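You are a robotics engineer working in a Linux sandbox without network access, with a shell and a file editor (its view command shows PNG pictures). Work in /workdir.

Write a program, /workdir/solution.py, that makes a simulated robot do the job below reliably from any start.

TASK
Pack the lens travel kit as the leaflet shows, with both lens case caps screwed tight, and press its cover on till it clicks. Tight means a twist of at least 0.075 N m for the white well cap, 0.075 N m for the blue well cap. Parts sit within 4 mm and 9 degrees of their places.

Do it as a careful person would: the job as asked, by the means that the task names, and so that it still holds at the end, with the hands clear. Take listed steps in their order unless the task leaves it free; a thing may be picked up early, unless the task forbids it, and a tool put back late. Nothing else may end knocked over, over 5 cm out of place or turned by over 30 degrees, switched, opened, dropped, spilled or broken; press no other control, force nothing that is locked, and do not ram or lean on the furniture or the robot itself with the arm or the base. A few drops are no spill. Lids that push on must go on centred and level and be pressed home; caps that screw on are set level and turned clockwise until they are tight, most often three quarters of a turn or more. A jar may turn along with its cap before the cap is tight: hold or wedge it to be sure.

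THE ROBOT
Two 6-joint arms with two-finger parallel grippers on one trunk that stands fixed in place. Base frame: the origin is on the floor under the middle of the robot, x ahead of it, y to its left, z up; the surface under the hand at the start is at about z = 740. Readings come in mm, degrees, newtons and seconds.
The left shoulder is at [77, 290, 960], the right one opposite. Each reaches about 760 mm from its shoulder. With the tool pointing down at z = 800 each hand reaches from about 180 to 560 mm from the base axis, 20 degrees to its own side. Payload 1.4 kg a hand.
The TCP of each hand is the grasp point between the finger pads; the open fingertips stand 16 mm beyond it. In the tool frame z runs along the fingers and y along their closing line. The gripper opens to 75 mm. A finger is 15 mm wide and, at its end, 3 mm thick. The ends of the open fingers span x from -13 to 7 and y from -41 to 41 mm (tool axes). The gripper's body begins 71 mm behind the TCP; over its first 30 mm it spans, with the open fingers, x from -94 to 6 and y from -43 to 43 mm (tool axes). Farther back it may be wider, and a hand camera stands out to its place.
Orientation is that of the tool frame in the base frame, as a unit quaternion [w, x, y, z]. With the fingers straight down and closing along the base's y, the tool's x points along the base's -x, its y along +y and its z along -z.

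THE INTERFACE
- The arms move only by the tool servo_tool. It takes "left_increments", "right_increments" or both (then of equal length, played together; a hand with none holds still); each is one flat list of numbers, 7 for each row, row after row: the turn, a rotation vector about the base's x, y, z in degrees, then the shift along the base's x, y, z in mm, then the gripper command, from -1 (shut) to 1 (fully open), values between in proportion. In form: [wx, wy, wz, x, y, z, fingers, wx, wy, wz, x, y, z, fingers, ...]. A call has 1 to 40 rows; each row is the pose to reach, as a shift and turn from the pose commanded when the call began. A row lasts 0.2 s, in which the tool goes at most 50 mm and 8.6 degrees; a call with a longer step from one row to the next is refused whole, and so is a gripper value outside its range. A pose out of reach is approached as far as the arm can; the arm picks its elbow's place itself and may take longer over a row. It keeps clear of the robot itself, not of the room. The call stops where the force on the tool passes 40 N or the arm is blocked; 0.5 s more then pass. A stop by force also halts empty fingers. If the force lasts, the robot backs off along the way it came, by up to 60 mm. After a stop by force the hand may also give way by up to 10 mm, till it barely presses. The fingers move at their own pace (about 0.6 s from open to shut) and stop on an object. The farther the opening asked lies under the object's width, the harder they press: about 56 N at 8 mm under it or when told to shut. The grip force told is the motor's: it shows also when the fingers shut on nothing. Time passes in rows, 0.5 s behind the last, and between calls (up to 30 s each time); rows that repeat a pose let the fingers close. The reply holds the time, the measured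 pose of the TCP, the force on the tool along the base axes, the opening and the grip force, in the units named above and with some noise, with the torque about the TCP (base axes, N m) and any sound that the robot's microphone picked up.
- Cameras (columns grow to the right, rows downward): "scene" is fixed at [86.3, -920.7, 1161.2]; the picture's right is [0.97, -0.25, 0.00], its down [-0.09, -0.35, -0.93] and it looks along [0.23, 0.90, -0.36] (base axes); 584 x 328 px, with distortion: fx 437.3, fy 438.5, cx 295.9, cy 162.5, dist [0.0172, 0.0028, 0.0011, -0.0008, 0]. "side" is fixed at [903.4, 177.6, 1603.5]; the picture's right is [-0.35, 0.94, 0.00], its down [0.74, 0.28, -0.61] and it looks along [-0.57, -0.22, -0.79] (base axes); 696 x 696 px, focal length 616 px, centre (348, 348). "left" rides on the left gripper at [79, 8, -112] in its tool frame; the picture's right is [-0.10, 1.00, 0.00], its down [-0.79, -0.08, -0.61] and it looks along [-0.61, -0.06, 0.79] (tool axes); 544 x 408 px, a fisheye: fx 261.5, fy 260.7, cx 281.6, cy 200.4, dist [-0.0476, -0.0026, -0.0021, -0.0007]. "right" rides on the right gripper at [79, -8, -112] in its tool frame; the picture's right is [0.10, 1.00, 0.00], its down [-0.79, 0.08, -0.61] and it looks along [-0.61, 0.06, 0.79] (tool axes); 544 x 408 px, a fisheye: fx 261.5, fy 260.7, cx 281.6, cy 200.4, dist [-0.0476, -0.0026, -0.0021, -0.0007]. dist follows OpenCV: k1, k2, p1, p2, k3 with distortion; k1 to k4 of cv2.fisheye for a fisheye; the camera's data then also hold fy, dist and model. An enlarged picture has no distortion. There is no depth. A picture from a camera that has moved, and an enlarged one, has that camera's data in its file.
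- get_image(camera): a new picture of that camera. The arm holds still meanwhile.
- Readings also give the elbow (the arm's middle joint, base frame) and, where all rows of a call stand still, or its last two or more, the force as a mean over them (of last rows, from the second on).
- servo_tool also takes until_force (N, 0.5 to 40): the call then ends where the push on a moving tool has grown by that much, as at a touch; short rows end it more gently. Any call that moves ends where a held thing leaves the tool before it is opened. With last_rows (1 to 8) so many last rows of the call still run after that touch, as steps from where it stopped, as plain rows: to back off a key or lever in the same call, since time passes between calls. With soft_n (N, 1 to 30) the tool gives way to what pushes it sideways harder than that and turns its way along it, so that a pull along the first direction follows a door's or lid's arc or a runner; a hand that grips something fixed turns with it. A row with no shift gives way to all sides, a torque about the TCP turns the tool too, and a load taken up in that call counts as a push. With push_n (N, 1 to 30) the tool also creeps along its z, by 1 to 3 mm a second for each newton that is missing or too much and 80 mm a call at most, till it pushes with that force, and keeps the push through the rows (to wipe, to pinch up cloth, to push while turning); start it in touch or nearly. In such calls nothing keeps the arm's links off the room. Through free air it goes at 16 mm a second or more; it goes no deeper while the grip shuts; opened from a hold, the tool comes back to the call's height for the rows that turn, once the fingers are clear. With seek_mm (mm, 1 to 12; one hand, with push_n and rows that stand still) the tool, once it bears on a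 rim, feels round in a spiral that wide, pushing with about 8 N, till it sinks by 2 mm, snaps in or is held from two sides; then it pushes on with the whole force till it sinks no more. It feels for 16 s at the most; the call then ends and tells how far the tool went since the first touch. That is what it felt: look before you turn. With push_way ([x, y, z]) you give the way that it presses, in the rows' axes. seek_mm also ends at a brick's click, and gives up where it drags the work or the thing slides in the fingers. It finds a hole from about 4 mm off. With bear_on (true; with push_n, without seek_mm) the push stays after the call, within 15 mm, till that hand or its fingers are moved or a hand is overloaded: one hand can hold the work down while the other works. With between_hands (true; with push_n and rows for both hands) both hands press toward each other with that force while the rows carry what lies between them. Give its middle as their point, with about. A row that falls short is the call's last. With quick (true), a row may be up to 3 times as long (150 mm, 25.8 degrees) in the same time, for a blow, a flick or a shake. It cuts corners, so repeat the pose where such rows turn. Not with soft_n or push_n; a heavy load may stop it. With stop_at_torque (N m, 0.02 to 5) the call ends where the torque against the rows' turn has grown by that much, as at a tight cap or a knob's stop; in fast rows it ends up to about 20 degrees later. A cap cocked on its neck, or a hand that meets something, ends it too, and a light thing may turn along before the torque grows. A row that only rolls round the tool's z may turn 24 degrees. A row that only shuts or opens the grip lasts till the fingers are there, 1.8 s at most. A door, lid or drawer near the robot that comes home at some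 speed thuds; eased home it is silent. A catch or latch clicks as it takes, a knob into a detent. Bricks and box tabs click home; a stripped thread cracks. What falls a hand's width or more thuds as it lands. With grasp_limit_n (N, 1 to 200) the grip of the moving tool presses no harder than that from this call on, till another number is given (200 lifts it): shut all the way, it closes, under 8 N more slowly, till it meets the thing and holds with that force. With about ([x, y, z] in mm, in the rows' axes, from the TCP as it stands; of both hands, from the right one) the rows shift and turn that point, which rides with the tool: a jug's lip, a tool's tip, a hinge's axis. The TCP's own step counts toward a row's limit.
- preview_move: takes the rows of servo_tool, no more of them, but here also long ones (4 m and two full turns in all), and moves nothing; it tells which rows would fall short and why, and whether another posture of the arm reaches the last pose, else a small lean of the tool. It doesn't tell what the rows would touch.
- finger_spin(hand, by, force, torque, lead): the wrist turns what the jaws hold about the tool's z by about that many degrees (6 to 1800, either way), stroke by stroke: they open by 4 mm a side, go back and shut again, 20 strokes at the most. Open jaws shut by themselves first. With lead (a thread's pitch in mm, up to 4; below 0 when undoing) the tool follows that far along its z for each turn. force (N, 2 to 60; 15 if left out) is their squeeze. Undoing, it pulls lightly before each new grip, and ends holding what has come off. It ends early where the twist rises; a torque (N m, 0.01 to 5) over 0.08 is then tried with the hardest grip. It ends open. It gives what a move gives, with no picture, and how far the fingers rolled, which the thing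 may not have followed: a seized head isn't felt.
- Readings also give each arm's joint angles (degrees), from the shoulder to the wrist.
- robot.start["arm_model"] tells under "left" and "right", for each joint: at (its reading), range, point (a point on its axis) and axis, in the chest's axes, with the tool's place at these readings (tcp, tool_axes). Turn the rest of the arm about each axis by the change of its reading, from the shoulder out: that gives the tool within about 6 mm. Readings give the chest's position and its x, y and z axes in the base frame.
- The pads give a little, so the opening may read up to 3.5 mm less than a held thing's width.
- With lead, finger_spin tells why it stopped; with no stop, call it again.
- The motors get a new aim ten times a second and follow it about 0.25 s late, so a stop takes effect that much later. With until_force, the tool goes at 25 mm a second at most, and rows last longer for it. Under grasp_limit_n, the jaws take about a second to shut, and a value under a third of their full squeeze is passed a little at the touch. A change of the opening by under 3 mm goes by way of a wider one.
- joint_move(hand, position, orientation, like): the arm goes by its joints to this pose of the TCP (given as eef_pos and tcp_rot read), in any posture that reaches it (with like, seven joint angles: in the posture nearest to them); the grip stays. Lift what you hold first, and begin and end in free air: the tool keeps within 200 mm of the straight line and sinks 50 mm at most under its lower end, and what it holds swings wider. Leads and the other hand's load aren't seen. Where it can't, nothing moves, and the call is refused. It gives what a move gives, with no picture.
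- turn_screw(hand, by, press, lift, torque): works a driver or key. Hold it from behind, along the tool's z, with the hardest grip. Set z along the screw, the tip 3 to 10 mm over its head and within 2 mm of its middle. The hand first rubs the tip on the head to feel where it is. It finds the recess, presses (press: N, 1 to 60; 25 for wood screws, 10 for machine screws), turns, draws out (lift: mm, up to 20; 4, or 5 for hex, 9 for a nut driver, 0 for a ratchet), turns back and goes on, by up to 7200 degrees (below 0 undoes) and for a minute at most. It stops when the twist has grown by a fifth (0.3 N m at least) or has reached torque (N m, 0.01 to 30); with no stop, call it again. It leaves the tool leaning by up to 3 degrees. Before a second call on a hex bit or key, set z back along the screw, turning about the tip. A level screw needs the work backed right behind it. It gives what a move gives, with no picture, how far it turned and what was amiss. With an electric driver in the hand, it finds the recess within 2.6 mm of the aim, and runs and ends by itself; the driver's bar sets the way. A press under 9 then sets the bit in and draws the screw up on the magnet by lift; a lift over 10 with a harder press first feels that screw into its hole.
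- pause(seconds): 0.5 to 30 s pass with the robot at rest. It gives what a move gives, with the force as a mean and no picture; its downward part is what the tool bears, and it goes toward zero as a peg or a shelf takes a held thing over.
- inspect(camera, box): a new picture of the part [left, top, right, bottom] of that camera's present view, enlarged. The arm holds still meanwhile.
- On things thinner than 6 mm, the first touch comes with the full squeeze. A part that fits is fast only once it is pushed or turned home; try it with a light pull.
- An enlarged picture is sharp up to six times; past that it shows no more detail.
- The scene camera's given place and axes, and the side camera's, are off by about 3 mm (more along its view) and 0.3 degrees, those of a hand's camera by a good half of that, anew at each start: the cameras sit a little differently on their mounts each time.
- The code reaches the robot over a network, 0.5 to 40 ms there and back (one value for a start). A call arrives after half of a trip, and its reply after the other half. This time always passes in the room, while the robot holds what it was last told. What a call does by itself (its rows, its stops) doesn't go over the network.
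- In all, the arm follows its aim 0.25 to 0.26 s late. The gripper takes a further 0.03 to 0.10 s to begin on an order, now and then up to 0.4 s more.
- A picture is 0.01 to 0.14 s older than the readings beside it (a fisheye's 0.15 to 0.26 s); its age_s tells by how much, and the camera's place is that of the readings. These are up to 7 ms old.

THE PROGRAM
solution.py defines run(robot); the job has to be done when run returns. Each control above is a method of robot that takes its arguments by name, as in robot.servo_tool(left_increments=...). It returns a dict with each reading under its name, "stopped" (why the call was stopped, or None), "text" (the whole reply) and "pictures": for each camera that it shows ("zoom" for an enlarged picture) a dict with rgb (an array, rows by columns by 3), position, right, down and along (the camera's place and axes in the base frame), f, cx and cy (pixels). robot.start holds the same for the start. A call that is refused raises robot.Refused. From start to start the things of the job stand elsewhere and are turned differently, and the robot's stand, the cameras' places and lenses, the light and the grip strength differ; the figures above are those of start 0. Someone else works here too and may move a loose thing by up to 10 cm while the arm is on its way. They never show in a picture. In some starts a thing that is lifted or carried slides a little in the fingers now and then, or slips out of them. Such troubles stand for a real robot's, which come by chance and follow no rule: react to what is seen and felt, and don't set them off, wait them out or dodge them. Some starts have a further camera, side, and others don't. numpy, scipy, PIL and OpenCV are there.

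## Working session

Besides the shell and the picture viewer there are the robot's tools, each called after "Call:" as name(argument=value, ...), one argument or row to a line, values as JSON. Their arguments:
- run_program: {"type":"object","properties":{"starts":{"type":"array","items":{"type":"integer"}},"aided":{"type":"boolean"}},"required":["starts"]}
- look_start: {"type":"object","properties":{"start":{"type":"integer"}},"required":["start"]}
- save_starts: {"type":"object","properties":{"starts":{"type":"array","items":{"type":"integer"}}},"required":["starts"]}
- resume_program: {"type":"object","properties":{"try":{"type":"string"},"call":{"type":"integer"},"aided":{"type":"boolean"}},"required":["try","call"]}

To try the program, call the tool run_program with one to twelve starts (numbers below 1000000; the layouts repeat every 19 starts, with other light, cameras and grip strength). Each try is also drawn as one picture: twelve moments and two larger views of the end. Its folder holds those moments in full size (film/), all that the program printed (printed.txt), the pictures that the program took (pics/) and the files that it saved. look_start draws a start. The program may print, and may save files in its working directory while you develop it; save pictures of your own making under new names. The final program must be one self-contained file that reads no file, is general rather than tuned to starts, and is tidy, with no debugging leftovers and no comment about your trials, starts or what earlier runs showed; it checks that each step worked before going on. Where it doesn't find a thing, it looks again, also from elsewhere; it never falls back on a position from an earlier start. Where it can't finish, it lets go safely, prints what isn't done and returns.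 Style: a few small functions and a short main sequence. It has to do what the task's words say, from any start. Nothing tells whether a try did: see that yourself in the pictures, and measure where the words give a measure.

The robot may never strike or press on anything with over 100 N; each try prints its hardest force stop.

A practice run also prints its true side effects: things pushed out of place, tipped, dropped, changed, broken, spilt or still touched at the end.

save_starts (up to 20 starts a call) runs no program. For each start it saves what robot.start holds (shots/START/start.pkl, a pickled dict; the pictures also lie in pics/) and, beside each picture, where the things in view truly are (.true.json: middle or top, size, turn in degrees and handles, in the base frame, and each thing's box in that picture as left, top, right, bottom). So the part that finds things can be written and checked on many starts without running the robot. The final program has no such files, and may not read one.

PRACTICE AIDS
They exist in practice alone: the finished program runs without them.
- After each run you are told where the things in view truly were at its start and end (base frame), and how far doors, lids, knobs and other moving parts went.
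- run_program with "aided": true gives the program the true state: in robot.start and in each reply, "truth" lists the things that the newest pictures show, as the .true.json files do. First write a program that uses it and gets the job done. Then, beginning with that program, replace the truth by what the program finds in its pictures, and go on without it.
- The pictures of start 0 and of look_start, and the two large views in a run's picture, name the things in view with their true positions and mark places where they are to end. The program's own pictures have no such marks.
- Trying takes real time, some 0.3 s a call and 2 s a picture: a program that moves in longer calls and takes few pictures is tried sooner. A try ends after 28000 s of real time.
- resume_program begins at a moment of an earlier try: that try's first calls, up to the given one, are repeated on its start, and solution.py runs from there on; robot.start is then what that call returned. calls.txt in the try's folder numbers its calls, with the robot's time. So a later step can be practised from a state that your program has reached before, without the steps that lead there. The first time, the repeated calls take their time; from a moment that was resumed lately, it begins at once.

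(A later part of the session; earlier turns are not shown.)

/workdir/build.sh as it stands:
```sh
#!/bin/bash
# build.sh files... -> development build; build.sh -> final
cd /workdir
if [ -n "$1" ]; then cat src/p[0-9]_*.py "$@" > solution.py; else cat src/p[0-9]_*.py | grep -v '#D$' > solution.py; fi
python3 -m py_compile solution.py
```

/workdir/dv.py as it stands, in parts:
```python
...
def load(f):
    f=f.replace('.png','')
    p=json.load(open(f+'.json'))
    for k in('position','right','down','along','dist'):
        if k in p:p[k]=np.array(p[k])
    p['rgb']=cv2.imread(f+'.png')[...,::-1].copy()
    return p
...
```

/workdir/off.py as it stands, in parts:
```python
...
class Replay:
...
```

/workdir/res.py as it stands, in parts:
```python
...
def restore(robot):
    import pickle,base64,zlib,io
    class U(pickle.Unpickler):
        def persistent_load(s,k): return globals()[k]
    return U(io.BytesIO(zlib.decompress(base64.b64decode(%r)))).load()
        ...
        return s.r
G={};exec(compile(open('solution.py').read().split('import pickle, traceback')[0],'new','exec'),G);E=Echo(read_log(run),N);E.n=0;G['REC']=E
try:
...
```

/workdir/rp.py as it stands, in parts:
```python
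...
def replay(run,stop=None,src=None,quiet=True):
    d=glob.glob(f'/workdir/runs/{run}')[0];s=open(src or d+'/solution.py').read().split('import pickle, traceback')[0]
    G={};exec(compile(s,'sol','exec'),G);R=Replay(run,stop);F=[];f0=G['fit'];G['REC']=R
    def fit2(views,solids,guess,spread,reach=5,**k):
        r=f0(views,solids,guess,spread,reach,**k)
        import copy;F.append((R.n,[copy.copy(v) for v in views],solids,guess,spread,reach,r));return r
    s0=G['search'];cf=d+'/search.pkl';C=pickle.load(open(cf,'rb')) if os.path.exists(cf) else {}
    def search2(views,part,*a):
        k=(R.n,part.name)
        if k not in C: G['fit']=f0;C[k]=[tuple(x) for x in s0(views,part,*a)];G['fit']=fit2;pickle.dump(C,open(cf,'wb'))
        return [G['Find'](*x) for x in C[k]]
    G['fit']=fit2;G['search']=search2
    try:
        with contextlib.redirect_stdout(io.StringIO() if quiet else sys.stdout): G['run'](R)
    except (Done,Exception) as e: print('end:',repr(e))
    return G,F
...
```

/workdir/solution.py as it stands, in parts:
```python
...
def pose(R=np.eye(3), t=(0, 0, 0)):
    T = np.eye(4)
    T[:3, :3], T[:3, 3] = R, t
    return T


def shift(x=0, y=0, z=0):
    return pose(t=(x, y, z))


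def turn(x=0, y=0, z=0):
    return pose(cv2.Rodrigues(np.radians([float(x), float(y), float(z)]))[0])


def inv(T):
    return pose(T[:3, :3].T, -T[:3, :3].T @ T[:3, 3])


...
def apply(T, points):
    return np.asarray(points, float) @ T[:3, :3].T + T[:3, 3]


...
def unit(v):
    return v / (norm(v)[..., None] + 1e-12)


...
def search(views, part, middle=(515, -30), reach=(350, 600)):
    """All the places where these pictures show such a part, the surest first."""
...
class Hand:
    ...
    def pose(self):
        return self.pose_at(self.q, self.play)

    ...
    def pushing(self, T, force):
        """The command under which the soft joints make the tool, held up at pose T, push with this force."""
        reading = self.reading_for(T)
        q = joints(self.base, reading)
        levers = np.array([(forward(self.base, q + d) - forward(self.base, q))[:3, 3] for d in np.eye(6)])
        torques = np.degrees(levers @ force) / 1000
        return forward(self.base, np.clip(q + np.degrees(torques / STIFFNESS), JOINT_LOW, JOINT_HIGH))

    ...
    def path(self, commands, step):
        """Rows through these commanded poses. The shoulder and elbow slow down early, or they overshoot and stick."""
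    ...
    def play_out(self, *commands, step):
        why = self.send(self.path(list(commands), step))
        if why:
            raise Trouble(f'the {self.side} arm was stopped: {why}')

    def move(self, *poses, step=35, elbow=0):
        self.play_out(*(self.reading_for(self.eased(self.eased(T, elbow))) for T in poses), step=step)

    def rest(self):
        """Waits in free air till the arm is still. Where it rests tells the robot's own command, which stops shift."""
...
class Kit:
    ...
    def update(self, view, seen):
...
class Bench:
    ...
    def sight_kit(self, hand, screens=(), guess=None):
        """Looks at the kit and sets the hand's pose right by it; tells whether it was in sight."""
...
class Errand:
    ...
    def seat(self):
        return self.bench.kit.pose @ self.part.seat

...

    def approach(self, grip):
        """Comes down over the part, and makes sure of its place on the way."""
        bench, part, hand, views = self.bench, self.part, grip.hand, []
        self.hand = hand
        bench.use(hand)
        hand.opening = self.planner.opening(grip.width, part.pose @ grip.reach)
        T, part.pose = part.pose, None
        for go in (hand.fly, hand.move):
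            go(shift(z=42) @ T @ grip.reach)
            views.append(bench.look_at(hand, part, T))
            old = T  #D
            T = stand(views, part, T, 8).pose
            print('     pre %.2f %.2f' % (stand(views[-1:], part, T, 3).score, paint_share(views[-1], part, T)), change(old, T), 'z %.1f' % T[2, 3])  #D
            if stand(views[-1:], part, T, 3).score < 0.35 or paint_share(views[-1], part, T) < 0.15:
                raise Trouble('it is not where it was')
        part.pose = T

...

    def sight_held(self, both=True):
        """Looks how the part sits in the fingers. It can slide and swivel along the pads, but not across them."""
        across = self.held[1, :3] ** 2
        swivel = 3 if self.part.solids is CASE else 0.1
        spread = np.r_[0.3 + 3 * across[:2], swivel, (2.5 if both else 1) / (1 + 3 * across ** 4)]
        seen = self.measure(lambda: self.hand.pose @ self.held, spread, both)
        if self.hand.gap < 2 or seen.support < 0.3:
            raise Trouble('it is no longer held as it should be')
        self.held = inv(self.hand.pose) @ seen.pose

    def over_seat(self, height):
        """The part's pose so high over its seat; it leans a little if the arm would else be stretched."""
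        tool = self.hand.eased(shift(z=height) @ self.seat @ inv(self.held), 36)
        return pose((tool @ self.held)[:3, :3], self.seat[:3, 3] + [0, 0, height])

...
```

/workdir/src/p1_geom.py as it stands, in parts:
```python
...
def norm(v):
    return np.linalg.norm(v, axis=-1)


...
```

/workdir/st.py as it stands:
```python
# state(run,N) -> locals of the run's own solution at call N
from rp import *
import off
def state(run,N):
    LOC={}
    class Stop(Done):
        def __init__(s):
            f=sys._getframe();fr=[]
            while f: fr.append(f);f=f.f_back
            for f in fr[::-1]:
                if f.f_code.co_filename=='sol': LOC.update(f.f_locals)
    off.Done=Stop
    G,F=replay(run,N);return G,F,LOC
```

```bash
cd /workdir; grep . runs/032_start45/printed.txt | grep -v "TEXT\|rest\|PROBE" | tr -s ' ' | cut -c1-130; grep PROBE runs/032_start45/printed.txt | cut -c1-150 | head -8
```

```text
 kit left 0.99 913 [-0.01 0.02 -0.01 -0.03 -0.02 -0.03]
 kit right 0.98 869 [ 0.02 -0. -0.02 0.05 -0.05 -0.09]
 seen 0.97 [45, 46] [-1.7 1.02 -0.05 -0.15 -0.33 0.18]
PECK [ 0. -1. 0.] hover [-0.56 1.99 26.51] [ 0.14 2.16 26.51] q [-24. 22. 120. 36. -7. 84.]
 [-8, 1, 2.3] 0 0 true [-1.11 0.84 20.48] est [-0.63 0.73 20.94] dq [ 0. 1.1 -0.4 0.2 -0. 0.2]
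 [6, 1, 2.3] 0 0.4 true [ 0.09 4.26 18.09] est [-0.11 4.02 17.42] dq [-0.4 -0.8 -0.9 1.5 -0.8 -0.1]
 [6, 1, 0] 3 1 true [-0.68 3.72 18.08] est [-0.81 1.83 16.51] dq [-0.5 -1.1 -1.7 -3. -1.6 0.3]
 [6, 0, 0] 1.5 2.5 true [-1.19 3.34 18.24] est [ 0.58 1.38 16.68] dq [-0.6 -1.3 -1.1 -1.2 -2.2 -0.1]
 [7, 0, 0] 0 4 true [-1.42 3.35 18.18] est [-0.16 3.15 16.46] dq [-0.6 -1.6 -1. 0.6 -2.6 -0.1]
PECK [ 0. -1. 0.] hover [-0.66 0.52 25.47] [ 0.14 0.69 25.28] q [-25. 21. 120. 35. -8. 84.]
 [-8, 1, 2.3] 0 0 true [-1.49 0.34 22.49] est [-1.23 0.54 22.85] dq [ 0.2 0.7 -0.5 0.8 0.3 0.4]
 [6, 1, 2.3] 0 0.4 true [-1.07 3.59 17.79] est [-1.76 3.53 16.89] dq [ 0.3 -1. -0.7 1.3 -0.3 -0. ]
 [6, 1, 0] 3 1 true [-1.87 3.17 17.9 ] est [-1.45 0.32 16.03] dq [-0.3 -1.3 -1.3 -3.2 -1.3 0.5]
 [6, 0, 0] 1.5 2.5 true [-2.35 2.78 18.18] est [-1. 1.37 16.52] dq [-0.2 -1.6 -0.7 -1.7 -2. 0.4]
 [7, 0, 0] 0 4 true [-2.56 2.89 18.08] est [-1.16 2.84 16.42] dq [-0.2 -1.5 -1.3 0.9 -2.2 0. ]
PECK [0. 1. 0.] hover [-0.54 2.12 25.24] [ 0.41 2.36 24.91] q [-24. 22. 120. 35. -8. 84.]
 [-8, 1, 2.3] 0 0 true [ 0.09 -0.34 23.33] est [ 0.27 -1.68 23.4 ] dq [-0.1 0.1 0.3 -0.6 -0.1 0. ]
 [6, 1, 2.3] 0 0.4 true [ 0.09 -1.08 10.26] est [ 0.57 -2.28 10.08] dq [-0. 0.1 -0.1 0.1 0. -0. ]
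 [6, 1, 0] 3 1 true [ 0.12 -1.16 9.84] est [0.39 0.57 9.86] dq [ 0. 0.6 0.3 4.4 0.2 -0.7]
 [6, 0, 0] 1.5 2.5 true [0.71 0.14 4.01] est [1.51 0.99 4.23] dq [ 0.1 0.8 0. 0.8 0.2 -0.2]
 [7, 0, 0] 0 4 true [ 0.7 -0.69 3.38] est [ 2. -1.19 3.32] dq [ 0.3 0. -0.2 -1.2 -0.3 0.1]
PECK [0. 1. 0.] hover [-0.02 -1.01 23.97] [ 0.62 -0.67 23.96] q [-24. 21. 120. 35. -7. 84.]
 [-8, 1, 2.3] 0 0 true [ 0.05 0.45 23.9 ] est [ 0.58 -1.07 23.45] dq [-0.1 0.2 0.1 -0.6 -0.2 -0.2]
 [6, 1, 2.3] 0 0.4 true [-0.22 -0.97 11.08] est [ 0.5 -1.82 11.06] dq [-0.2 0.1 -0.4 0.3 -0.3 -0.2]
 [6, 1, 0] 3 1 true [ 0.14 -1.04 10.74] est [ 0.5 0.83 10.73] dq [-0.1 0.3 0.5 4.2 -0.1 -0.8]
 [6, 0, 0] 1.5 2.5 true [0.56 0.1 3.33] est [0.33 1.35 3.72] dq [ 0.3 1.2 -0.4 1.2 0. -0.1]
 [7, 0, 0] 0 4 true [ 0.54 -0.71 3.49] est [ 1.21 -1.92 2.87] dq [ 0.2 0.4 -0.6 -0.7 -0.8 -0.1]
PECK [ 0. -1. 0.] hover [-0.04 3.09 24.2 ] [ 0.58 3.66 24.16] q [-24. 22. 120. 35. -7. 84.]
 [-8, 1, 4] 0 0 true [-1.56 1.28 23.19] est [-2.07 3.31 23.53] dq [ 0.2 0.5 -0.3 0.3 -0.1 0.2]
 [2, 1, 4] 0 0 true [-0.74 4.63 18.21] est [-0.06 4.87 17.75] dq [-0.1 -0.4 -0.2 0.5 -0.2 0. ]
 [6, 1, 4] 0 0 true [-0.77 4.7 18.2 ] est [-0.27 4.99 17.63] dq [-0.3 -1. -0.5 1.4 -0.6 -0.1]
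 [6, 1, 0] 1 0 true [-1.19 4.66 18.34] est [-1.63 4.35 17.28] dq [-0.3 -0.7 -0.9 -0.7 -1.2 0.1]
 [6, 1, 0] 2 0 true [-1.38 4.33 18.34] est [-1.28 3.58 17.3 ] dq [-0.3 -1. -1. -2. -1.2 0.2]
 [6, 1, 0] 3 0 true [-1.68 3.27 18.06] est [-1.39 0.96 16.65] dq [-0.4 -1.1 -1.2 -2.8 -1.2 0.4]
 [6, 1, 0] 4 0 true [-2.08 -6.69 18.89] est [-2.4 -3.53 15.3 ] dq [-0.5 -1.2 -1.3 -3.6 -1.4 0.2]
 [6, 1, 0] 5 0 true [-2.79 -0.94 16.45] est [-1.52 -3.63 14.57] dq [-0.5 -1.2 -1.6 -5. -1.2 0.6]
 [3, 1, 0] 5 0 true [-2.86 -0.92 16.4 ] est [-1.78 -3.68 14.88] dq [-0.5 -0.7 -1.3 -5.7 -1.2 0.6]
 [6, 0, 0] 1.5 2.5 true [ 0.33 -0.86 7.38] est [ 0.83 -3.15 7.2 ] dq [-0.2 -0.7 0.3 -3.1 -1. 0.3]
PECK [0. 1. 0.] hover [ 0.28 -0.69 26.32] [ 0.81 -0.71 26.18] q [-24. 21. 121. 35. -8. 84.]
 [-8, 1, 4] 0 0 true [-0.15 -0.24 23.39] est [ 0.22 -1.56 23.32] dq [-0.3 0.3 -0.1 -0.6 -0.5 -0. ]
 [2, 1, 4] 0 0 true [-0.27 -0.87 16.23] est [-0.05 -1.48 15.42] dq [-0.3 0.2 -0.4 -0. -0.5 -0. ]
 [6, 1, 4] 0 0 true [-0.29 -0.98 12.04] est [-0.25 -1.82 11.41] dq [-0.2 0.2 -0.4 0.1 -0.5 -0. ]
 [6, 1, 0] 1 0 true [-0.01 -1.05 10.91] est [ 0.37 -1.16 10.78] dq [-0.3 0.6 -0.2 2. -0.1 -0.3]
 [6, 1, 0] 2 0 true [ 0.06 -1.04 10.75] est [ 0.19 0.12 10.99] dq [-0.2 0.6 0.1 3.1 -0. -0.5]
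 [6, 1, 0] 3 0 true [ 0.22 -1.01 10.88] est [ 0.14 1.63 11.22] dq [-0.2 0.5 0.5 4. 0.1 -0.6]
 [6, 1, 0] 4 0 true [-2.66 8.16 11.68] est [-0.22 6.87 11.62] dq [-0.1 0.7 0.3 4.9 0.1 -0.5]
 [6, 1, 0] 5 0 true [-1.17 14.05 13.3 ] est [ 0.28 15.57 11.99] dq [-0.3 0.9 0. 5.3 -0. -0.4]
 [3, 1, 0] 5 0 true [-1.89 15.38 16.28] est [ 0.71 16.77 12.71] dq [-0.1 1.3 0.1 4.7 0. -0.5]
 [6, 0, 0] 1.5 2.5 true [-1.23 16.46 7.22] est [ 0.56 15.94 8.71] dq [-0. 0.7 -0.8 -0.7 -0.9 0.6]
PECK [ 0. -1. 0.] hover [-2.05 3.84 25.57] [-1.55 2.61 24.74] q [-24. 22. 120. 35. -8. 84.]
 [-8, 2, 4] 0 0 true [-1.7 4.71 26.99] est [-1.28 3.01 22.7 ] dq [ 0.1 0.7 -0.4 0.4 -0.2 -0. ]
 [2, 2, 4] 0 0 true [-1.65 1.12 23.35] est [-0.27 5.66 18.4 ] dq [-0.2 -0.5 -0.4 0.6 -0.5 -0.2]
 [6, 2, 4] 0 0 true [-2.18 12.94 12.04] est [-0.92 8.44 17.76] dq [-0.1 -0.9 -0.5 0.7 -0.8 -0.1]
 [6, 2, 0] 1 0 true [-1.75 13.08 12.57] est [-0.93 8.6 17.9 ] dq [-0.5 -0.4 -1.3 -1.2 -1.2 -0.1]
 [6, 2, 0] 2 0 true [-2.95 5.88 19.1 ] est [-1.19 8.46 17.59] dq [-0.2 -0.5 -1.2 -3. -1.1 0.3]
 [6, 2, 0] 3 0 true [-3.38 5.58 19.2 ] est [-1.37 7.47 16.95] dq [-0.4 -0.5 -1.6 -3.9 -1.3 0.2]
 [6, 2, 0] 4 0 true [-3.65 6.73 15.01] est [-1.5 6.49 16.97] dq [-0.3 -0.7 -1.8 -4.5 -1.1 0.4]
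 [6, 1, 0] 3 1 true [-2.71 4.16 11.21] est [-0.97 5.82 16.79] dq [-0.5 -1. -1.5 -4.2 -1.8 0.3]
 [6, 0, 0] 1.5 2.5 true [-3.56 9.4 13.6 ] est [-1.22 6.32 16.62] dq [-0.4 -1.2 -1.4 -2. -2.2 -0. ]
PECK [ 0. -1. 0.] hover [-1.1 1.85 26.57] [ 0.22 0.58 25.63] q [-24. 22. 120. 35. -8. 83.]
 [-8, 2, 4] 0 0 true [-2.61 2.17 24.86] est [-1.38 3.45 21.81] dq [ 0.1 0.9 -0.4 0.2 0.2 0.1]
 [2, 2, 4] 0 0 true [-3.87 6.15 19.63] est [-0.1 6.58 18.22] dq [-0.2 -0.3 -0.5 0.5 -0.4 -0.2]
 [6, 2, 4] 0 0 true [-1.38 12.88 13.57] est [-0.99 9.05 17.91] dq [-0.2 -0.9 -0.6 0.6 -0.8 -0.2]
 [6, 2, 0] 1 0 true [-2.14 14.08 12.69] est [-1.82 9.97 17.45] dq [-0.1 -0.2 -1.1 -2. -1.1 0.4]
 [6, 2, 0] 2 0 true [-2.91 7.56 17.56] est [-1.81 9.77 17.4 ] dq [-0.2 -0.3 -1.2 -3.4 -1.2 0.6]
 [6, 2, 0] 3 0 true [-4.18 7.86 16.89] est [-1.15 8.91 16.98] dq [-0.4 -0.4 -1.4 -4.6 -1.3 0.5]
 [6, 2, 0] 4 0 true [-4.41 7.82 17.07] est [-1.13 8.5 16.86] dq [-0.3 -0.5 -1.6 -5.4 -1.2 0.9]
 [6, 1, 0] 3 1 true [-3.1 5.2 12.97] est [-1.07 7.71 16.57] dq [-0.4 -0.8 -1.7 -4.5 -1.9 0.7]
 [6, 0, 0] 1.5 2.5 true [-3.29 11.26 14.04] est [-1.54 8.42 16.57] dq [-0.3 -1.1 -1.5 -2.3 -2.2 0.2]
calls 188 real 311 cpu 7 
PROBE -150 0 760 right hand would fall short: row 33, 34, 35, 36, 37, 38, 39, 40 (row 33: the arm would meet the robot's body; short by 3.0 mm and 0.0
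PROBE -150 0 800 right hand would fall short: row 33, 34, 35, 36, 37, 38, 39, 40 (row 33: the arm would meet the robot's body; short by 3.0 mm and 0.0
PROBE -150 0 840 right hand would fall short: row 34, 35, 36, 37, 38, 39, 40 (row 34: the arm would meet the robot's body; short by 8.0 mm and 0.0 deg
PROBE -150 0 880 every row is in reach
PROBE -150 60 760 right hand would fall short: row 26, 27, 28, 29, 30, 31, 32, 33, 34, 35, 36, 37, 38, 39, 40 (row 26: the arm would meet the robot's 
PROBE -150 60 800 right hand would fall short: row 26, 27, 28, 29, 30, 31, 32, 33, 34, 35, 36, 37, 38, 39, 40 (row 26: the arm would meet the robot's 
PROBE -150 60 840 right hand would fall short: row 29, 30, 31, 32, 33, 34, 35, 36, 37, 38, 39, 40 (row 29: the arm would meet the robot's body; short 
PROBE -150 60 880 every row is in reach
```

```bash
cd /workdir; grep PROBE runs/032_start45/printed.txt | sed 's/right hand would fall short: row [0-9, ]*//' | cut -c1-140; python3 rp.py 031_start46 508,516; ls tmp/pk_031*
```

```text
PROBE -150 0 760 (row 33: the arm would meet the robot's body; short by 3.0 mm and 0.0 degrees; no clear posture reaches the last pose from 
PROBE -150 0 800 (row 33: the arm would meet the robot's body; short by 3.0 mm and 0.0 degrees; no clear posture reaches the last pose from 
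PROBE -150 0 840 (row 34: the arm would meet the robot's body; short by 8.0 mm and 0.0 degrees; no clear posture reaches the last pose from 
PROBE -150 0 880 every row is in reach
PROBE -150 60 760 (row 26: the arm would meet the robot's body; short by 3.0 mm and 0.0 degrees; no clear posture reaches the last pose from
PROBE -150 60 800 (row 26: the arm would meet the robot's body; short by 3.0 mm and 0.0 degrees; no clear posture reaches the last pose from
PROBE -150 60 840 (row 29: the arm would meet the robot's body; short by 3.0 mm and 0.0 degrees; no clear posture reaches the last pose from
PROBE -150 60 880 every row is in reach
PROBE -150 -90 760 (row 16: joint 6 at its end (1 is at the shoulder); short by 6.0 mm and 0.0 degrees; no clear posture reaches the last po
PROBE -150 -90 800 (row 16: joint 6 at its end (1 is at the shoulder); short by 6.0 mm and 0.0 degrees; no clear posture reaches the last po
PROBE -150 -90 840 (row 16: joint 6 at its end (1 is at the shoulder); short by 6.0 mm and 0.0 degrees; no clear posture reaches the last po
PROBE -150 -90 880 (row 16: joint 6 at its end (1 is at the shoulder); short by 6.0 mm and 0.0 degrees; no clear posture reaches the last po
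PROBE -330 0 760 (row 27: the arm would meet the robot's body; short by 6.0 mm and 0.0 degrees; no clear posture reaches the last pose from 
PROBE -330 0 800 (row 27: the arm would meet the robot's body; short by 6.0 mm and 0.0 degrees; no clear posture reaches the last pose from 
PROBE -330 0 840 (row 24: the arm would meet the robot's body; short by 6.0 mm and 0.0 degrees; no clear posture reaches the last pose from 
PROBE -330 0 880 (row 25: the arm would meet the robot's body; short by 5.0 mm and 0.0 degrees; no clear posture reaches the last pose from 
PROBE -330 60 760 (row 26: the arm would meet the robot's body; short by 3.0 mm and 0.0 degrees; no clear posture reaches the last pose from
PROBE -330 60 800 (row 26: the arm would meet the robot's body; short by 3.0 mm and 0.0 degrees; no clear posture reaches the last pose from
PROBE -330 60 840 (row 29: the arm would meet the robot's body; short by 3.0 mm and 0.0 degrees; no clear posture reaches the last pose from
PROBE -330 60 880 (row 34: the arm would meet the robot's body; short by 4.0 mm and 0.0 degrees; no clear posture reaches the last pose from
PROBE -330 -90 760 (row 26: the arm would meet the robot's body; short by 6.0 mm and 0.0 degrees; no clear posture reaches the last pose fro
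PROBE -330 -90 800 (row 26: the arm would meet the robot's body; short by 6.0 mm and 0.0 degrees; no clear posture reaches the last pose fro
PROBE -330 -90 840 (row 29: the arm would meet the robot's body; short by 6.0 mm and 0.0 degrees; no clear posture reaches the last pose fro
PROBE -330 -90 880 (row 34: the arm would meet the robot's body; short by 6.0 mm and 0.0 degrees; no clear posture reaches the last pose fro
PROBE -450 0 760 (row 34: the arm would meet the robot's body; short by 8.0 mm and 0.0 degrees; no clear posture reaches the last pose from 
PROBE -450 0 800 (row 34: the arm would meet the robot's body; short by 8.0 mm and 0.0 degrees; no clear posture reaches the last pose from 
PROBE -450 0 840 (row 34: the arm would meet the robot's body; short by 8.0 mm and 0.0 degrees; no clear posture reaches the last pose from 
PROBE -450 0 880 every row is in reach
PROBE -450 60 760 (row 27: the arm would meet the robot's body; short by 7.0 mm and 0.0 degrees; no clear posture reaches the last pose from
PROBE -450 60 800 (row 27: the arm would meet the robot's body; short by 7.0 mm and 0.0 degrees; no clear posture reaches the last pose from
PROBE -450 60 840 (row 31: the arm would meet the robot's body; short by 8.0 mm and 0.0 degrees; no clear posture reaches the last pose from
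PROBE -450 60 880 every row is in reach
PROBE -450 -90 760 every row is in reach
PROBE -450 -90 800 every row is in reach
PROBE -450 -90 840 every row is in reach
PROBE -450 -90 880 every row is in reach
end: Done()
tmp/pk_031_start41.pkl
tmp/pk_031_start42.pkl
tmp/pk_031_start43.pkl
tmp/pk_031_start44.pkl
tmp/pk_031_start45.pkl
tmp/pk_031_start46.pkl
tmp/pk_031_start49.pkl
tmp/pk_031_start51.pkl
tmp/pk_031_start53.pkl
tmp/pk_031_start54.pkl
tmp/pk_031_start55.pkl
```

View /workdir/tmp/s.png

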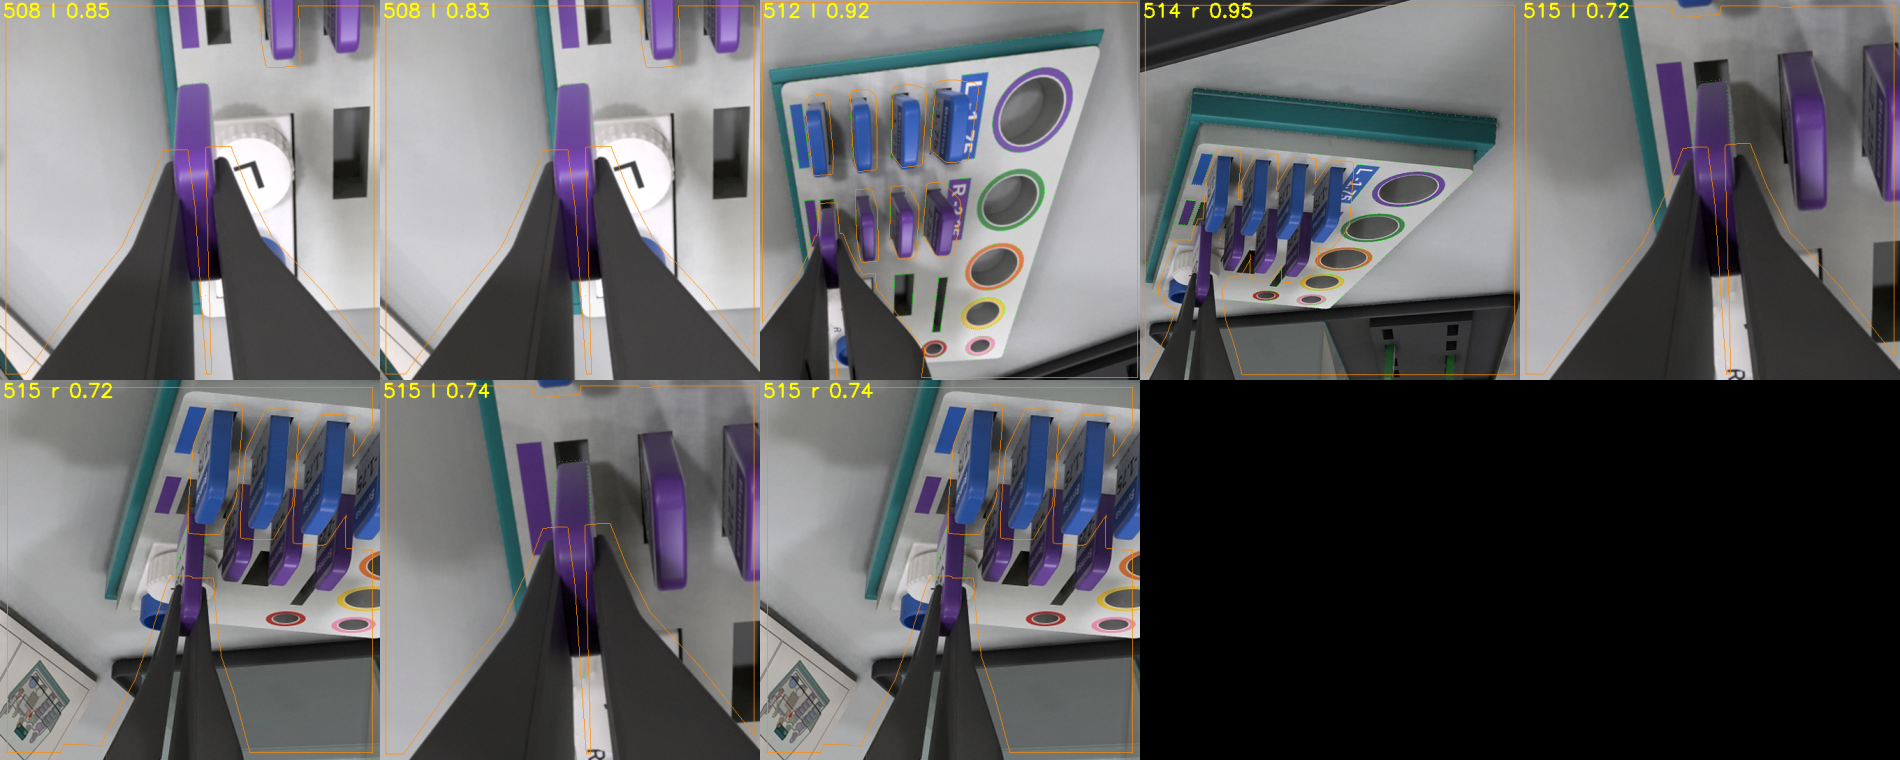

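```bash
cd /workdir && cat > q.py <<'E'
import glob,re,numpy as np,collections
np.set_printoptions(precision=1,suppress=True,linewidth=200)
D=collections.defaultdict(list)
for f in sorted(glob.glob('runs/031_*/printed.txt')+glob.glob('runs/026_*/printed.txt')):
    for blk in open(f).read().split('\n== ')[1:]:
        name=blk.split(' left')[0].split(' right')[0].rsplit(' ',1)[0];n=blk.split(' left')[0].split(' right')[0].rsplit(' ',1)[1]
        if ' home ' not in blk: continue
        pre=blk[:blk.index(' home ')];vec=lambda l:np.array(l[l.rindex('[')+1:l.rindex(']')].split(),float)
        seen=[vec(l) for l in pre.split('\n') if ' seen ' in l];home=vec(blk[blk.index(' home '):].split('\n')[0])
        D[name.split()[-1]].append([home[5],home[5]-sum(s[5] for s in seen),seen[0][5],seen[1][5],np.hypot(*seen[1][3:5]),np.hypot(*seen[1][:2]),np.hypot(*seen[0][:2]),pre.count(' peck ')])
        if max(np.linalg.norm(s[3:]) for s in seen)>3.5 or max(np.linalg.norm(s[:3]) for s in seen)>6: print(f[5:16],name,n,*seen[:2],home[5])
print('home, home without fits, dz0, dz1, dxy1, tilt1, tilt0, pecks')
for k,v in D.items():
    v=np.array(v);print(k,len(v),'mean',v.mean(0),'sd',v.std(0)[:4],'min',v.min(0)[:2],'max',v.max(0)[:2])
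E
python3 q.py
```

```text
026_start10 white cap 109 [-2.  -0.8  0.   0.4 -0.5  0.4] [-3.  -1.4 -0.   2.2 -2.5 -2.7] 0.47
026_start10 blue blister 333 [ 0.3 -0.4  0.  -0.5 -1.6  1.4] [-0.2 -0.   0.   0.7  1.6  3.1] -1.03
026_start12 purple blister 389 [ 0.  -0.1 -0.  -0.2 -0.3 -0.4] [-0.1  0.1  0.  -0.9 -1.4  3.3] 0.58
026_start12 tweezers tube 581 [ 0.4 -1.2 -0.   0.4 -0.1 -0.1] [-0.3  1.3  0.   2.5  1.1 -4. ] -1.9
026_start17 blue blister 271 [ 0.1  0.  -0.   0.4 -0.1  0.2] [-0.5 -3.4  0.   2.4  0.8 -3.2] -3.08
026_start9/ blue blister 296 [-0.1 -0.   0.  -0.6 -0.2 -0.7] [-0.7  2.1 -0.  -1.1 -0.4  4.6] -0.44
026_start9/ purple blister 430 [ 0.  -0.5 -0.   0.  -0.   0.1] [-0.   0.4  0.  -1.2  0.   3.6] -0.62
031_start41 blue blister 285 [-1.7  0.2 -0.  -0.5  0.1 -0. ] [-4.1  0.7  0.   0.3  1.2  4.6] 0.36
031_start41 purple blister 467 [-2.  -0.1  0.  -0.1 -0.7  0.5] [ 1.1 -0.  -0.  -0.5 -1.4 -3.5] -3.93
031_start42 blue blister 315 [ 0.1  0.3  0.   1.1 -0.1  0.8] [ 0.1 -0.2  0.  -1.9 -0.4  4.1] -0.22
031_start42 blue blister 345 [0.2 0.2 0.  1.5 0.2 1.1] [ 0.2 -0.6  0.  -1.6 -0.5  3.1] -0.53
031_start42 purple blister 405 [ 0.5 -0.6  0.   1.4  0.   0.7] [-0.1  0.4  0.  -0.9  0.   4.6] -1.01
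031_start42 purple blister 498 [-0.1  0.6 -0.   0.6 -0.3  0.7] [ 0.3 -0.6 -0.  -1.8 -0.4  3.8] -0.57
031_start43 blue blister 338 [-0.   2.2 -0.   1.1 -0.3  1.2] [ 0.4 -1.8  0.  -2.3 -0.2  2.8] -0.16
031_start43 purple blister 368 [-0.   1.6  0.   0.6 -0.4  0.8] [-0.   0.5  0.  -2.   0.2  3.5] 0.43
031_start44 lens case 78 [ 0.7 -0.5 -0.2 -1.  -0.5  0. ] [ 0.9  0.4 -1.2 -1.6 -0.   3.2] -0.9
031_start44 purple blister 458 [-0.2 -1.3 -0.  -0.6 -0.1  0. ] [ 0.1  0.6 -0.  -2.2  0.4  3.5] -1.07
031_start45 blue blister 345 [ 1.8 -0.4 -0.   0.1 -0.1  0.1] [ 0.8 -0.5 -0.  -0.8 -2.   4.1] 0.46
031_start45 blue blister 379 [0.6 0.1 0.  0.6 1.1 1. ] [ 1.6 -0.6 -0.  -0.9 -2.   3.8] 0.04
031_start45 purple blister 587 [ 1.3 -0.  -0.   0.5  1.3  1. ] [ 2.1 -0.7  0.  -0.8 -1.7  3.4] 0.92
031_start45 purple blister 671 [ 0.2 -0.  -0.   0.2 -0.2  0.1] [ 1.6 -0.4  0.  -0.1  0.4  4.3] -0.41
031_start46 blue blister 339 [ 2.7 -1.6  0.  -0.2 -0.1  0.2] [-4.4  2.1 -0.  -3.1 -5.5 -1.8] 0.3
031_start46 purple blister 495 [-2.6  1.3 -0.   0.2 -0.5  0.2] [ 1.7 -1.6  0.  -0.8 -1.8  5. ] 6.87
031_start49 blue blister 296 [ 1.4  0.2  0.  -0.1 -0.8  0.9] [-1.1 -0.2 -0.  -0.3  2.6  4. ] -0.13
031_start51 blue blister 328 [ 0.1 -0.2 -0.   0.1  0.1  0.7] [ 0.3  1.8  0.1 -3.2  1.1  3.5] -0.96
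031_start51 purple blister 461 [-0.4 -0.6  0.  -0.6  0.7 -0.3] [-0.1 -0.1  0.  -2.5  0.4 -2.8] -7.67
031_start53 purple blister 382 [-0.6 -0.1 -0.  -0.5  0.1  0.3] [ 1.2  0.1 -0.   0.4  2.   3.8] -0.85
031_start53 purple blister 445 [-3.  -0.  -0.  -0.1 -0.3 -0.2] [-9.   0.   0.1  0.2 -3.8  2.8] 4.41
031_start53 cover 795 [-0.5 -0.1 -0.  -0.   0.2 -0.2] [ 1.2 -0.   0.1  0.2  3.3  1.5] -1.33
031_start54 blue blister 251 [ 1.4  0.4 -0.  -0.1 -0.6  0.7] [-0.2  0.  -0.  -0.7  2.1  3.1] 0.86
031_start54 cover 982 [ 1.6  0.5  0.  -0.1  0.1  0.3] [ 0.8  0.5 -0.  -1.1  2.9  3.8] 0.15
031_start55 blue blister 287 [-1.  -6.2  0.   0.5 -0.4  0.1] [ 0.7  5.8  0.   0.2  0.4 -0.1] -1.3
031_start55 purple blister 467 [-1.1 -6.7  0.1  1.1 -0.1  0.3] [-0.5 -1.6 -0.   0.6  0.3  0.1] 1.97
home, home without fits, dz0, dz1, dxy1, tilt1, tilt0, pecks
case 15 mean [-0.9 -0.3 -0.4 -0.1  0.8  1.   0.6  1.3] sd [0.4 1.3 0.5 1. ] min [-1.5 -4.1] max [-0.2  1.7]
cap 28 mean [ 1.   0.9  0.2 -0.1  0.7  1.2  1.8  1.1] sd [1.4 1.5 0.4 0.9] min [-3.8 -3. ] max [5.2 6. ]
blister 117 mean [-0.5 -2.1  0.4  1.2  1.2  1.3  1.3  1.4] sd [2.3 2.5 0.5 1.9] min [-7.7 -6.3] max [17.2 17.1]
mirror 13 mean [-0.8 -0.6 -0.1 -0.1  1.2  0.7  0.6  1.2] sd [0.7 1.3 0.4 1.3] min [-2.4 -2.8] max [0.4 2.1]
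wipes 11 mean [-0.4 -0.6  0.1  0.   0.7  1.1  1.3  1.5] sd [0.6 0.8 0.5 0.6] min [-1.7 -2.1] max [0.6 1. ]
tube 13 mean [-1.5 -1.1 -0.  -0.4  0.9  0.6  0.6  1.5] sd [0.6 1.8 0.2 1.9] min [-3.4 -4.5] max [-0.6  2.3]
wand 13 mean [-0.9 -0.4 -0.4 -0.1  0.5  0.5  0.5  1.2] sd [0.4 1.1 0.7 0.8] min [-1.9 -2.5] max [-0.1  1.1]
bottle 50 mean [-0.7 -0.2  0.2 -0.7  0.7  0.5  0.5  1.1] sd [0.4 1.  0.5 0.6] min [-1.7 -3.3] max [0.4 1.7]
cover 13 mean [-0.8 -1.6  0.1  0.7  1.6  0.8  0.6  1.1] sd [0.8 1.1 0.5 1.3] min [-1.9 -3.9] max [1.  0.5]
```

```bash
cd /workdir; cat > cv.py <<'E'
# cv.py run : caches the views of approach and of the held sightings -> tmp/cv_run.pkl
from rp import *
run=sys.argv[1]
d=f'/workdir/runs/{run}';s=open(d+'/solution.py').read().split('import pickle, traceback')[0]
G={};exec(compile(s,'sol','exec'),G);R=Replay(run);G['REC']=R
cf=d+'/search.pkl';C=pickle.load(open(cf,'rb')) if os.path.exists(cf) else {};s0=G['search'];f0=G['fit']
def search2(v,p,*a):
    k=(R.n,p.name)
    if k not in C: C[k]=[tuple(x) for x in s0(v,p,*a)];pickle.dump(C,open(cf,'wb'))
    return [G['Find'](*x) for x in C[k]]
G['search']=search2
OUT=[];LAST=[];E_=G['Errand']
def fit2(views,solids,guess,spread,*a,**k):
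    r=f0(views,solids,guess,spread,*a,**k);LAST.append((list(views),solids,guess,spread,r.pose));del LAST[:-12];return r
G['fit']=fit2
def pv(v): return dict(png=cv2.imencode('.png',v.raw)[1],free=cv2.imencode('.png',v.free)[1],f=v.f,centre=v.centre,pose=v.pose,tool=v.tool,white=v.hand.white,side=v.hand.side,gap=v.gap)
def pack_(f): return dict(views=[pv(v) for v in f[0]],solids=f[1],guess=f[2],spread=f[3],old=f[4],n=R.n)
def wrap(name,after):
    f=getattr(E_,name)
    def g(e,*a,**k):
        before=e.part.pose;r=f(e,*a,**k);after(e,before);return r
    setattr(E_,name,g)
wrap('approach',lambda e,T:OUT.append(dict(run=run,name=e.part.name,T0=T,T=e.part.pose,pre=pack_([f for f in LAST if len(f[0])==2][-1]),held=[],home=[])))
wrap('pick',lambda e,T:OUT[-1].update(held0=e.held))
wrap('sight_held',lambda e,T:len(OUT[-1]['held'])<3 and OUT[-1]['held'].append(dict(pack_(LAST[-1]),tool=e.hand.pose,held=e.held)))
sb=E_.sunk_below
def sb2(e,T):
    if np.allclose(T,e.seat): OUT[-1]['home'].append(dict(n=R.n,tool=e.hand.pose,seat=T,held=e.held))
    return sb(e,T)
E_.sunk_below=sb2
try:
    with contextlib.redirect_stdout(io.StringIO()): G['run'](R)
except (Done,Exception) as e: print('end:',repr(e))
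pickle.dump(OUT,open(f'tmp/cv_{run}.pkl','wb'))
E
cat > e14.py <<'E'


VAR={'V0':[(-8,1,2.3,0,0),(6,1,2.3,0,.4),(6,1,0,3,1),(6,1,0,3,1),(6,0,0,1.5,2.5),(7,0,0,0,4)],
 'V1':[(-8,1,2.3,0,0),(2,1,2.3,0,1.2),(1.5,1,0,3,1),(1.5,1,0,3,1),(5,1,0,2,2),(6,0,0,1.5,2.5),(7,0,0,0,4)],
 'V2':[(-8,1,2.3,0,0),(4,1,2.3,0,1),(4,1,0,2.8,1),(1,1,0,2.8,.3),(1,1,0,2.8,.3),(6,1,0,2.8,2),(6,0,0,1.5,2.5),(7,0,0,0,4)]}
def trial(e,way,stages,off):
    h=e.hand;depth=-e.part.seat[2,3];way=np.array(way,float)
    h.move(*(e.over_seat(depth+z)@inv(e.held) for z in(25,8)),step=12);h.rest()
    aim=e.over_seat(depth)@shift(*off*way)
    def tool(depth,leaning,short):
        tilt=np.degrees(np.cross([0,0,1],1.4*leaning*way/e.part.size))
        return aim@shift(*-short*way)@shift(z=-depth)@turn(*tilt)@inv(e.held)
    h.play_out(*(h.pushing(tool(*stage),aim[:3,:3]@(on*unit(way)-[0,0,down])) for *stage,on,down in stages),step=3.5)
    r=(inv(e.seat)@h.pose@e.held)[:3,3]
    h.move(shift(z=5+(aim-h.pose@e.held)[2,3])@h.pose,step=6)
    return r
def run(robot):
    b,e=restore(robot);h=e.hand
    for x,y in((-78,-56),(-30,-16)):
        h.move(shift(z=35)@h.pose);e.part.seat=shift(x,y,-17);h.move(e.over_seat(60)@inv(e.held));h.move(e.over_seat(25)@inv(e.held))
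        for w in(-1,1):
            for off in(-4,-2,0,2,4):
                b.sight_kit(h,[apply(h.pose@e.held,c) for c,_ in e.part.showing])
                print('TRY',x,w,off,*[(k,'IN ' if r[2]<10 else 'out',round(float(r[1]*w),1)) for k,S in VAR.items() for r in [trial(e,[0,w,0],S,off)]],b.kit.pose[:2,3])
E
python3 res.py 031_start45 433 e14.py | cut -c1-100; export OMP_NUM_THREADS=1; (printf '%s\n' 45 54 46 41 55 49 43 42 53 44 51 52| nohup xargs -P2 -I{} python3 cv.py 031_start{} > tmp/cv.log 2>&1 &)
```

```text
smoke ok      rest left [-0.12  0.1  -0.13 -0.04 -0.45  0.26] e 120
     kit left 0.00 0 [0. 0. 0. 0. 0. 0.]
     rest left [-0.06  0.05 -0.07 -0.02 -0.23  0.13] e 120
     rest left [-0.03  0.02 -0.03 -0.01 -
```

Call:
resume_program(
  try="031_start45",
  call=433,
  aided=true,
)

```text
start 45: the program ran to its end; ended at 1413 s after 288 calls; force stops 0; side effects: kit lens blue is still touched; picture: runs/033_start45/film.png
truly, at the start (base frame, mm): travel kit base middle [414.0, 143.0, 752.0], turned -107.0 degrees; blue lens blister middle [343.0, 502.0, 769.0], turned -89.0 degrees; purple lens blister middle [344.0, 458.0, 769.0], turned -89.0 degrees; purple lens blister middle [344.0, 414.0, 769.0], turned -89.0 degrees; blue lens blister middle [346.0, 326.0, 769.0], turned -89.0 degrees; purple lens blister middle [291.0, 501.0, 769.0], turned -89.0 degrees; blue lens blister middle [292.0, 457.0, 769.0], turned -89.0 degrees; blue lens blister middle [293.0, 369.0, 769.0], turned -89.0 degrees; purple lens blister middle [294.0, 325.0, 769.0], turned -89.0 degrees; sealed solution bottle middle [413.0, -321.0, 775.0], turned 141.0 degrees; sealed saline bottle middle [270.0, 39.0, 775.0], turned 85.0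 degrees; sealed cleaner bottle middle [352.0, -17.0, 775.0], turned 174.0 degrees; sealed drops bottle middle [281.0, -264.0, 774.0], turned -46.0 degrees; tweezers tube middle [465.0, -183.0, 779.0], turned -90.0 degrees; lens wand middle [465.0, -248.0, 774.0], turned -90.0 degrees; pocket mirror middle [465.0, -103.0, 778.0], turned -90.0 degrees
truly, at the end (base frame, mm): travel kit base middle [409.0, 148.0, 752.0], turned -105.0 degrees; blue lens blister middle [433.0, 222.0, 770.0], turned -105.0 degrees; purple lens blister middle [344.0, 458.0, 769.0], turned -89.0 degrees; purple lens blister middle [345.0, 414.0, 769.0], turned -89.0 degrees; blue lens blister middle [411.0, 174.0, 789.0], turned -105.0 degrees; purple lens blister middle [291.0, 501.0, 769.0], turned -89.0 degrees; blue lens blister middle [413.0, 227.0, 770.0], turned -105.0 degrees; blue lens blister middle [394.0, 232.0, 770.0], turned -105.0 degrees; purple lens blister middle [295.0, 325.0, 769.0], turned -89.0 degrees; sealed solution bottle middle [413.0, -321.0, 775.0], turned 141.0 degrees; sealed saline bottle middle [270.0, 39.0, 775.0], turned 85.0 degrees; sealed cleaner bottle middle [352.0, -17.0, 775.0], turned 174.0 degrees; sealed drops bottle middle [281.0, -264.0, 774.0], turned -46.0 degrees; tweezers tube middle [465.0, -183.0, 779.0], turned -90.0 degrees; lens wand middle [465.0, -248.0, 774.0], turned -90.0 degrees; pocket mirror middle [465.0, -103.0, 778.0], turned -90.0 degrees
















































































































































































































































































































































































































































































































































































































































































































































































































































































































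
























































































































































































































































































































































































































































































































































































































































































































































































































































































































































































































































































































































































































































































































































































































































































































































































































































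calls 288 real 1112 cpu 8
```

```bash
cd /workdir; grep TRY runs/033_start45/printed.txt | tr -d "(',"; cat tmp/cv.log; ls -la tmp/cv_*
```

```text
TRY -78 -1 -4 V0 out -4.5) V1 out -2.3) V2 out -3.5) [404.72 141.26]
TRY -78 -1 -2 V0 out -3.9) V1 IN  3.4) V2 IN  3.6) [404.76 141.2 ]
TRY -78 -1 0 V0 out -2.8) V1 IN  3.4) V2 out -0.8) [404.71 141.12]
TRY -78 -1 2 V0 IN  4.4) V1 IN  5.4) V2 IN  7.3) [403.86 142.45]
TRY -78 -1 4 V0 IN  5.1) V1 IN  6.8) V2 IN  6.8) [400.81 144.66]
TRY -78 1 -4 V0 IN  -2.5) V1 IN  -2.3) V2 IN  -2.1) [397.93 145.73]
TRY -78 1 -2 V0 IN  -2.9) V1 IN  -2.6) V2 IN  -2.2) [398.18 145.76]
TRY -78 1 0 V0 IN  -1.3) V1 IN  -1.1) V2 IN  -0.9) [398.35 145.64]
TRY -78 1 2 V0 IN  -1.5) V1 IN  -0.1) V2 IN  2.5) [400.11 144.74]
TRY -78 1 4 V0 out 4.5) V1 out 6.5) V2 out 6.3) [403.24 143.99]
TRY -30 -1 -4 V0 out -4.4) V1 out -3.2) V2 out -3.0) [403.46 143.69]
TRY -30 -1 -2 V0 out -2.0) V1 out 0.2) V2 IN  3.0) [403.58 143.58]
TRY -30 -1 0 V0 out -0.9) V1 IN  2.0) V2 IN  2.8) [403.33 143.54]
TRY -30 -1 2 V0 IN  2.8) V1 IN  3.3) V2 IN  3.4) [403.17 143.69]
TRY -30 -1 4 V0 IN  2.7) V1 out 5.0) V2 IN  5.0) [401.03 144.43]
TRY -30 1 -4 V0 IN  -2.5) V1 IN  -2.8) V2 IN  -1.7) [398.66 145.14]
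TRY -30 1 -2 V0 IN  -2.6) V1 IN  -2.8) V2 IN  -3.8) [399.25 144.94]
TRY -30 1 0 V0 IN  -1.8) V1 IN  -1.7) V2 IN  -1.6) [399.3  145.07]
TRY -30 1 2 V0 IN  -2.6) V1 out 10.5) V2 IN  -0.7) [399.65 145.1 ]
TRY -30 1 4 V0 out 6.9) V1 out 11.1) V2 out 12.7) [400.9  143.25]
-rw-r--r-- 1 agent agent 40532571 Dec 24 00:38 tmp/cv_031_start41.pkl
-rw-r--r-- 1 agent agent 44071958 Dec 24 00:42 tmp/cv_031_start42.pkl
-rw-r--r-- 1 agent agent 41178564 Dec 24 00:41 tmp/cv_031_start43.pkl
-rw-r--r-- 1 agent agent 32211624 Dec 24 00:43 tmp/cv_031_start44.pkl
-rw-r--r-- 1 agent agent 45010247 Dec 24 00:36 tmp/cv_031_start45.pkl
-rw-r--r-- 1 agent agent 16791742 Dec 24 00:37 tmp/cv_031_start46.pkl
-rw-r--r-- 1 agent agent 40715645 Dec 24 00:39 tmp/cv_031_start49.pkl
-rw-r--r-- 1 agent agent 39850809 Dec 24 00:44 tmp/cv_031_start51.pkl
-rw-r--r-- 1 agent agent  2714729 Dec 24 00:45 tmp/cv_031_start52.pkl
-rw-r--r-- 1 agent agent 37655718 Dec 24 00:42 tmp/cv_031_start53.pkl
-rw-r--r-- 1 agent agent 47606317 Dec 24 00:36 tmp/cv_031_start54.pkl
-rw-r--r-- 1 agent agent 38847505 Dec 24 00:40 tmp/cv_031_start55.pkl
```

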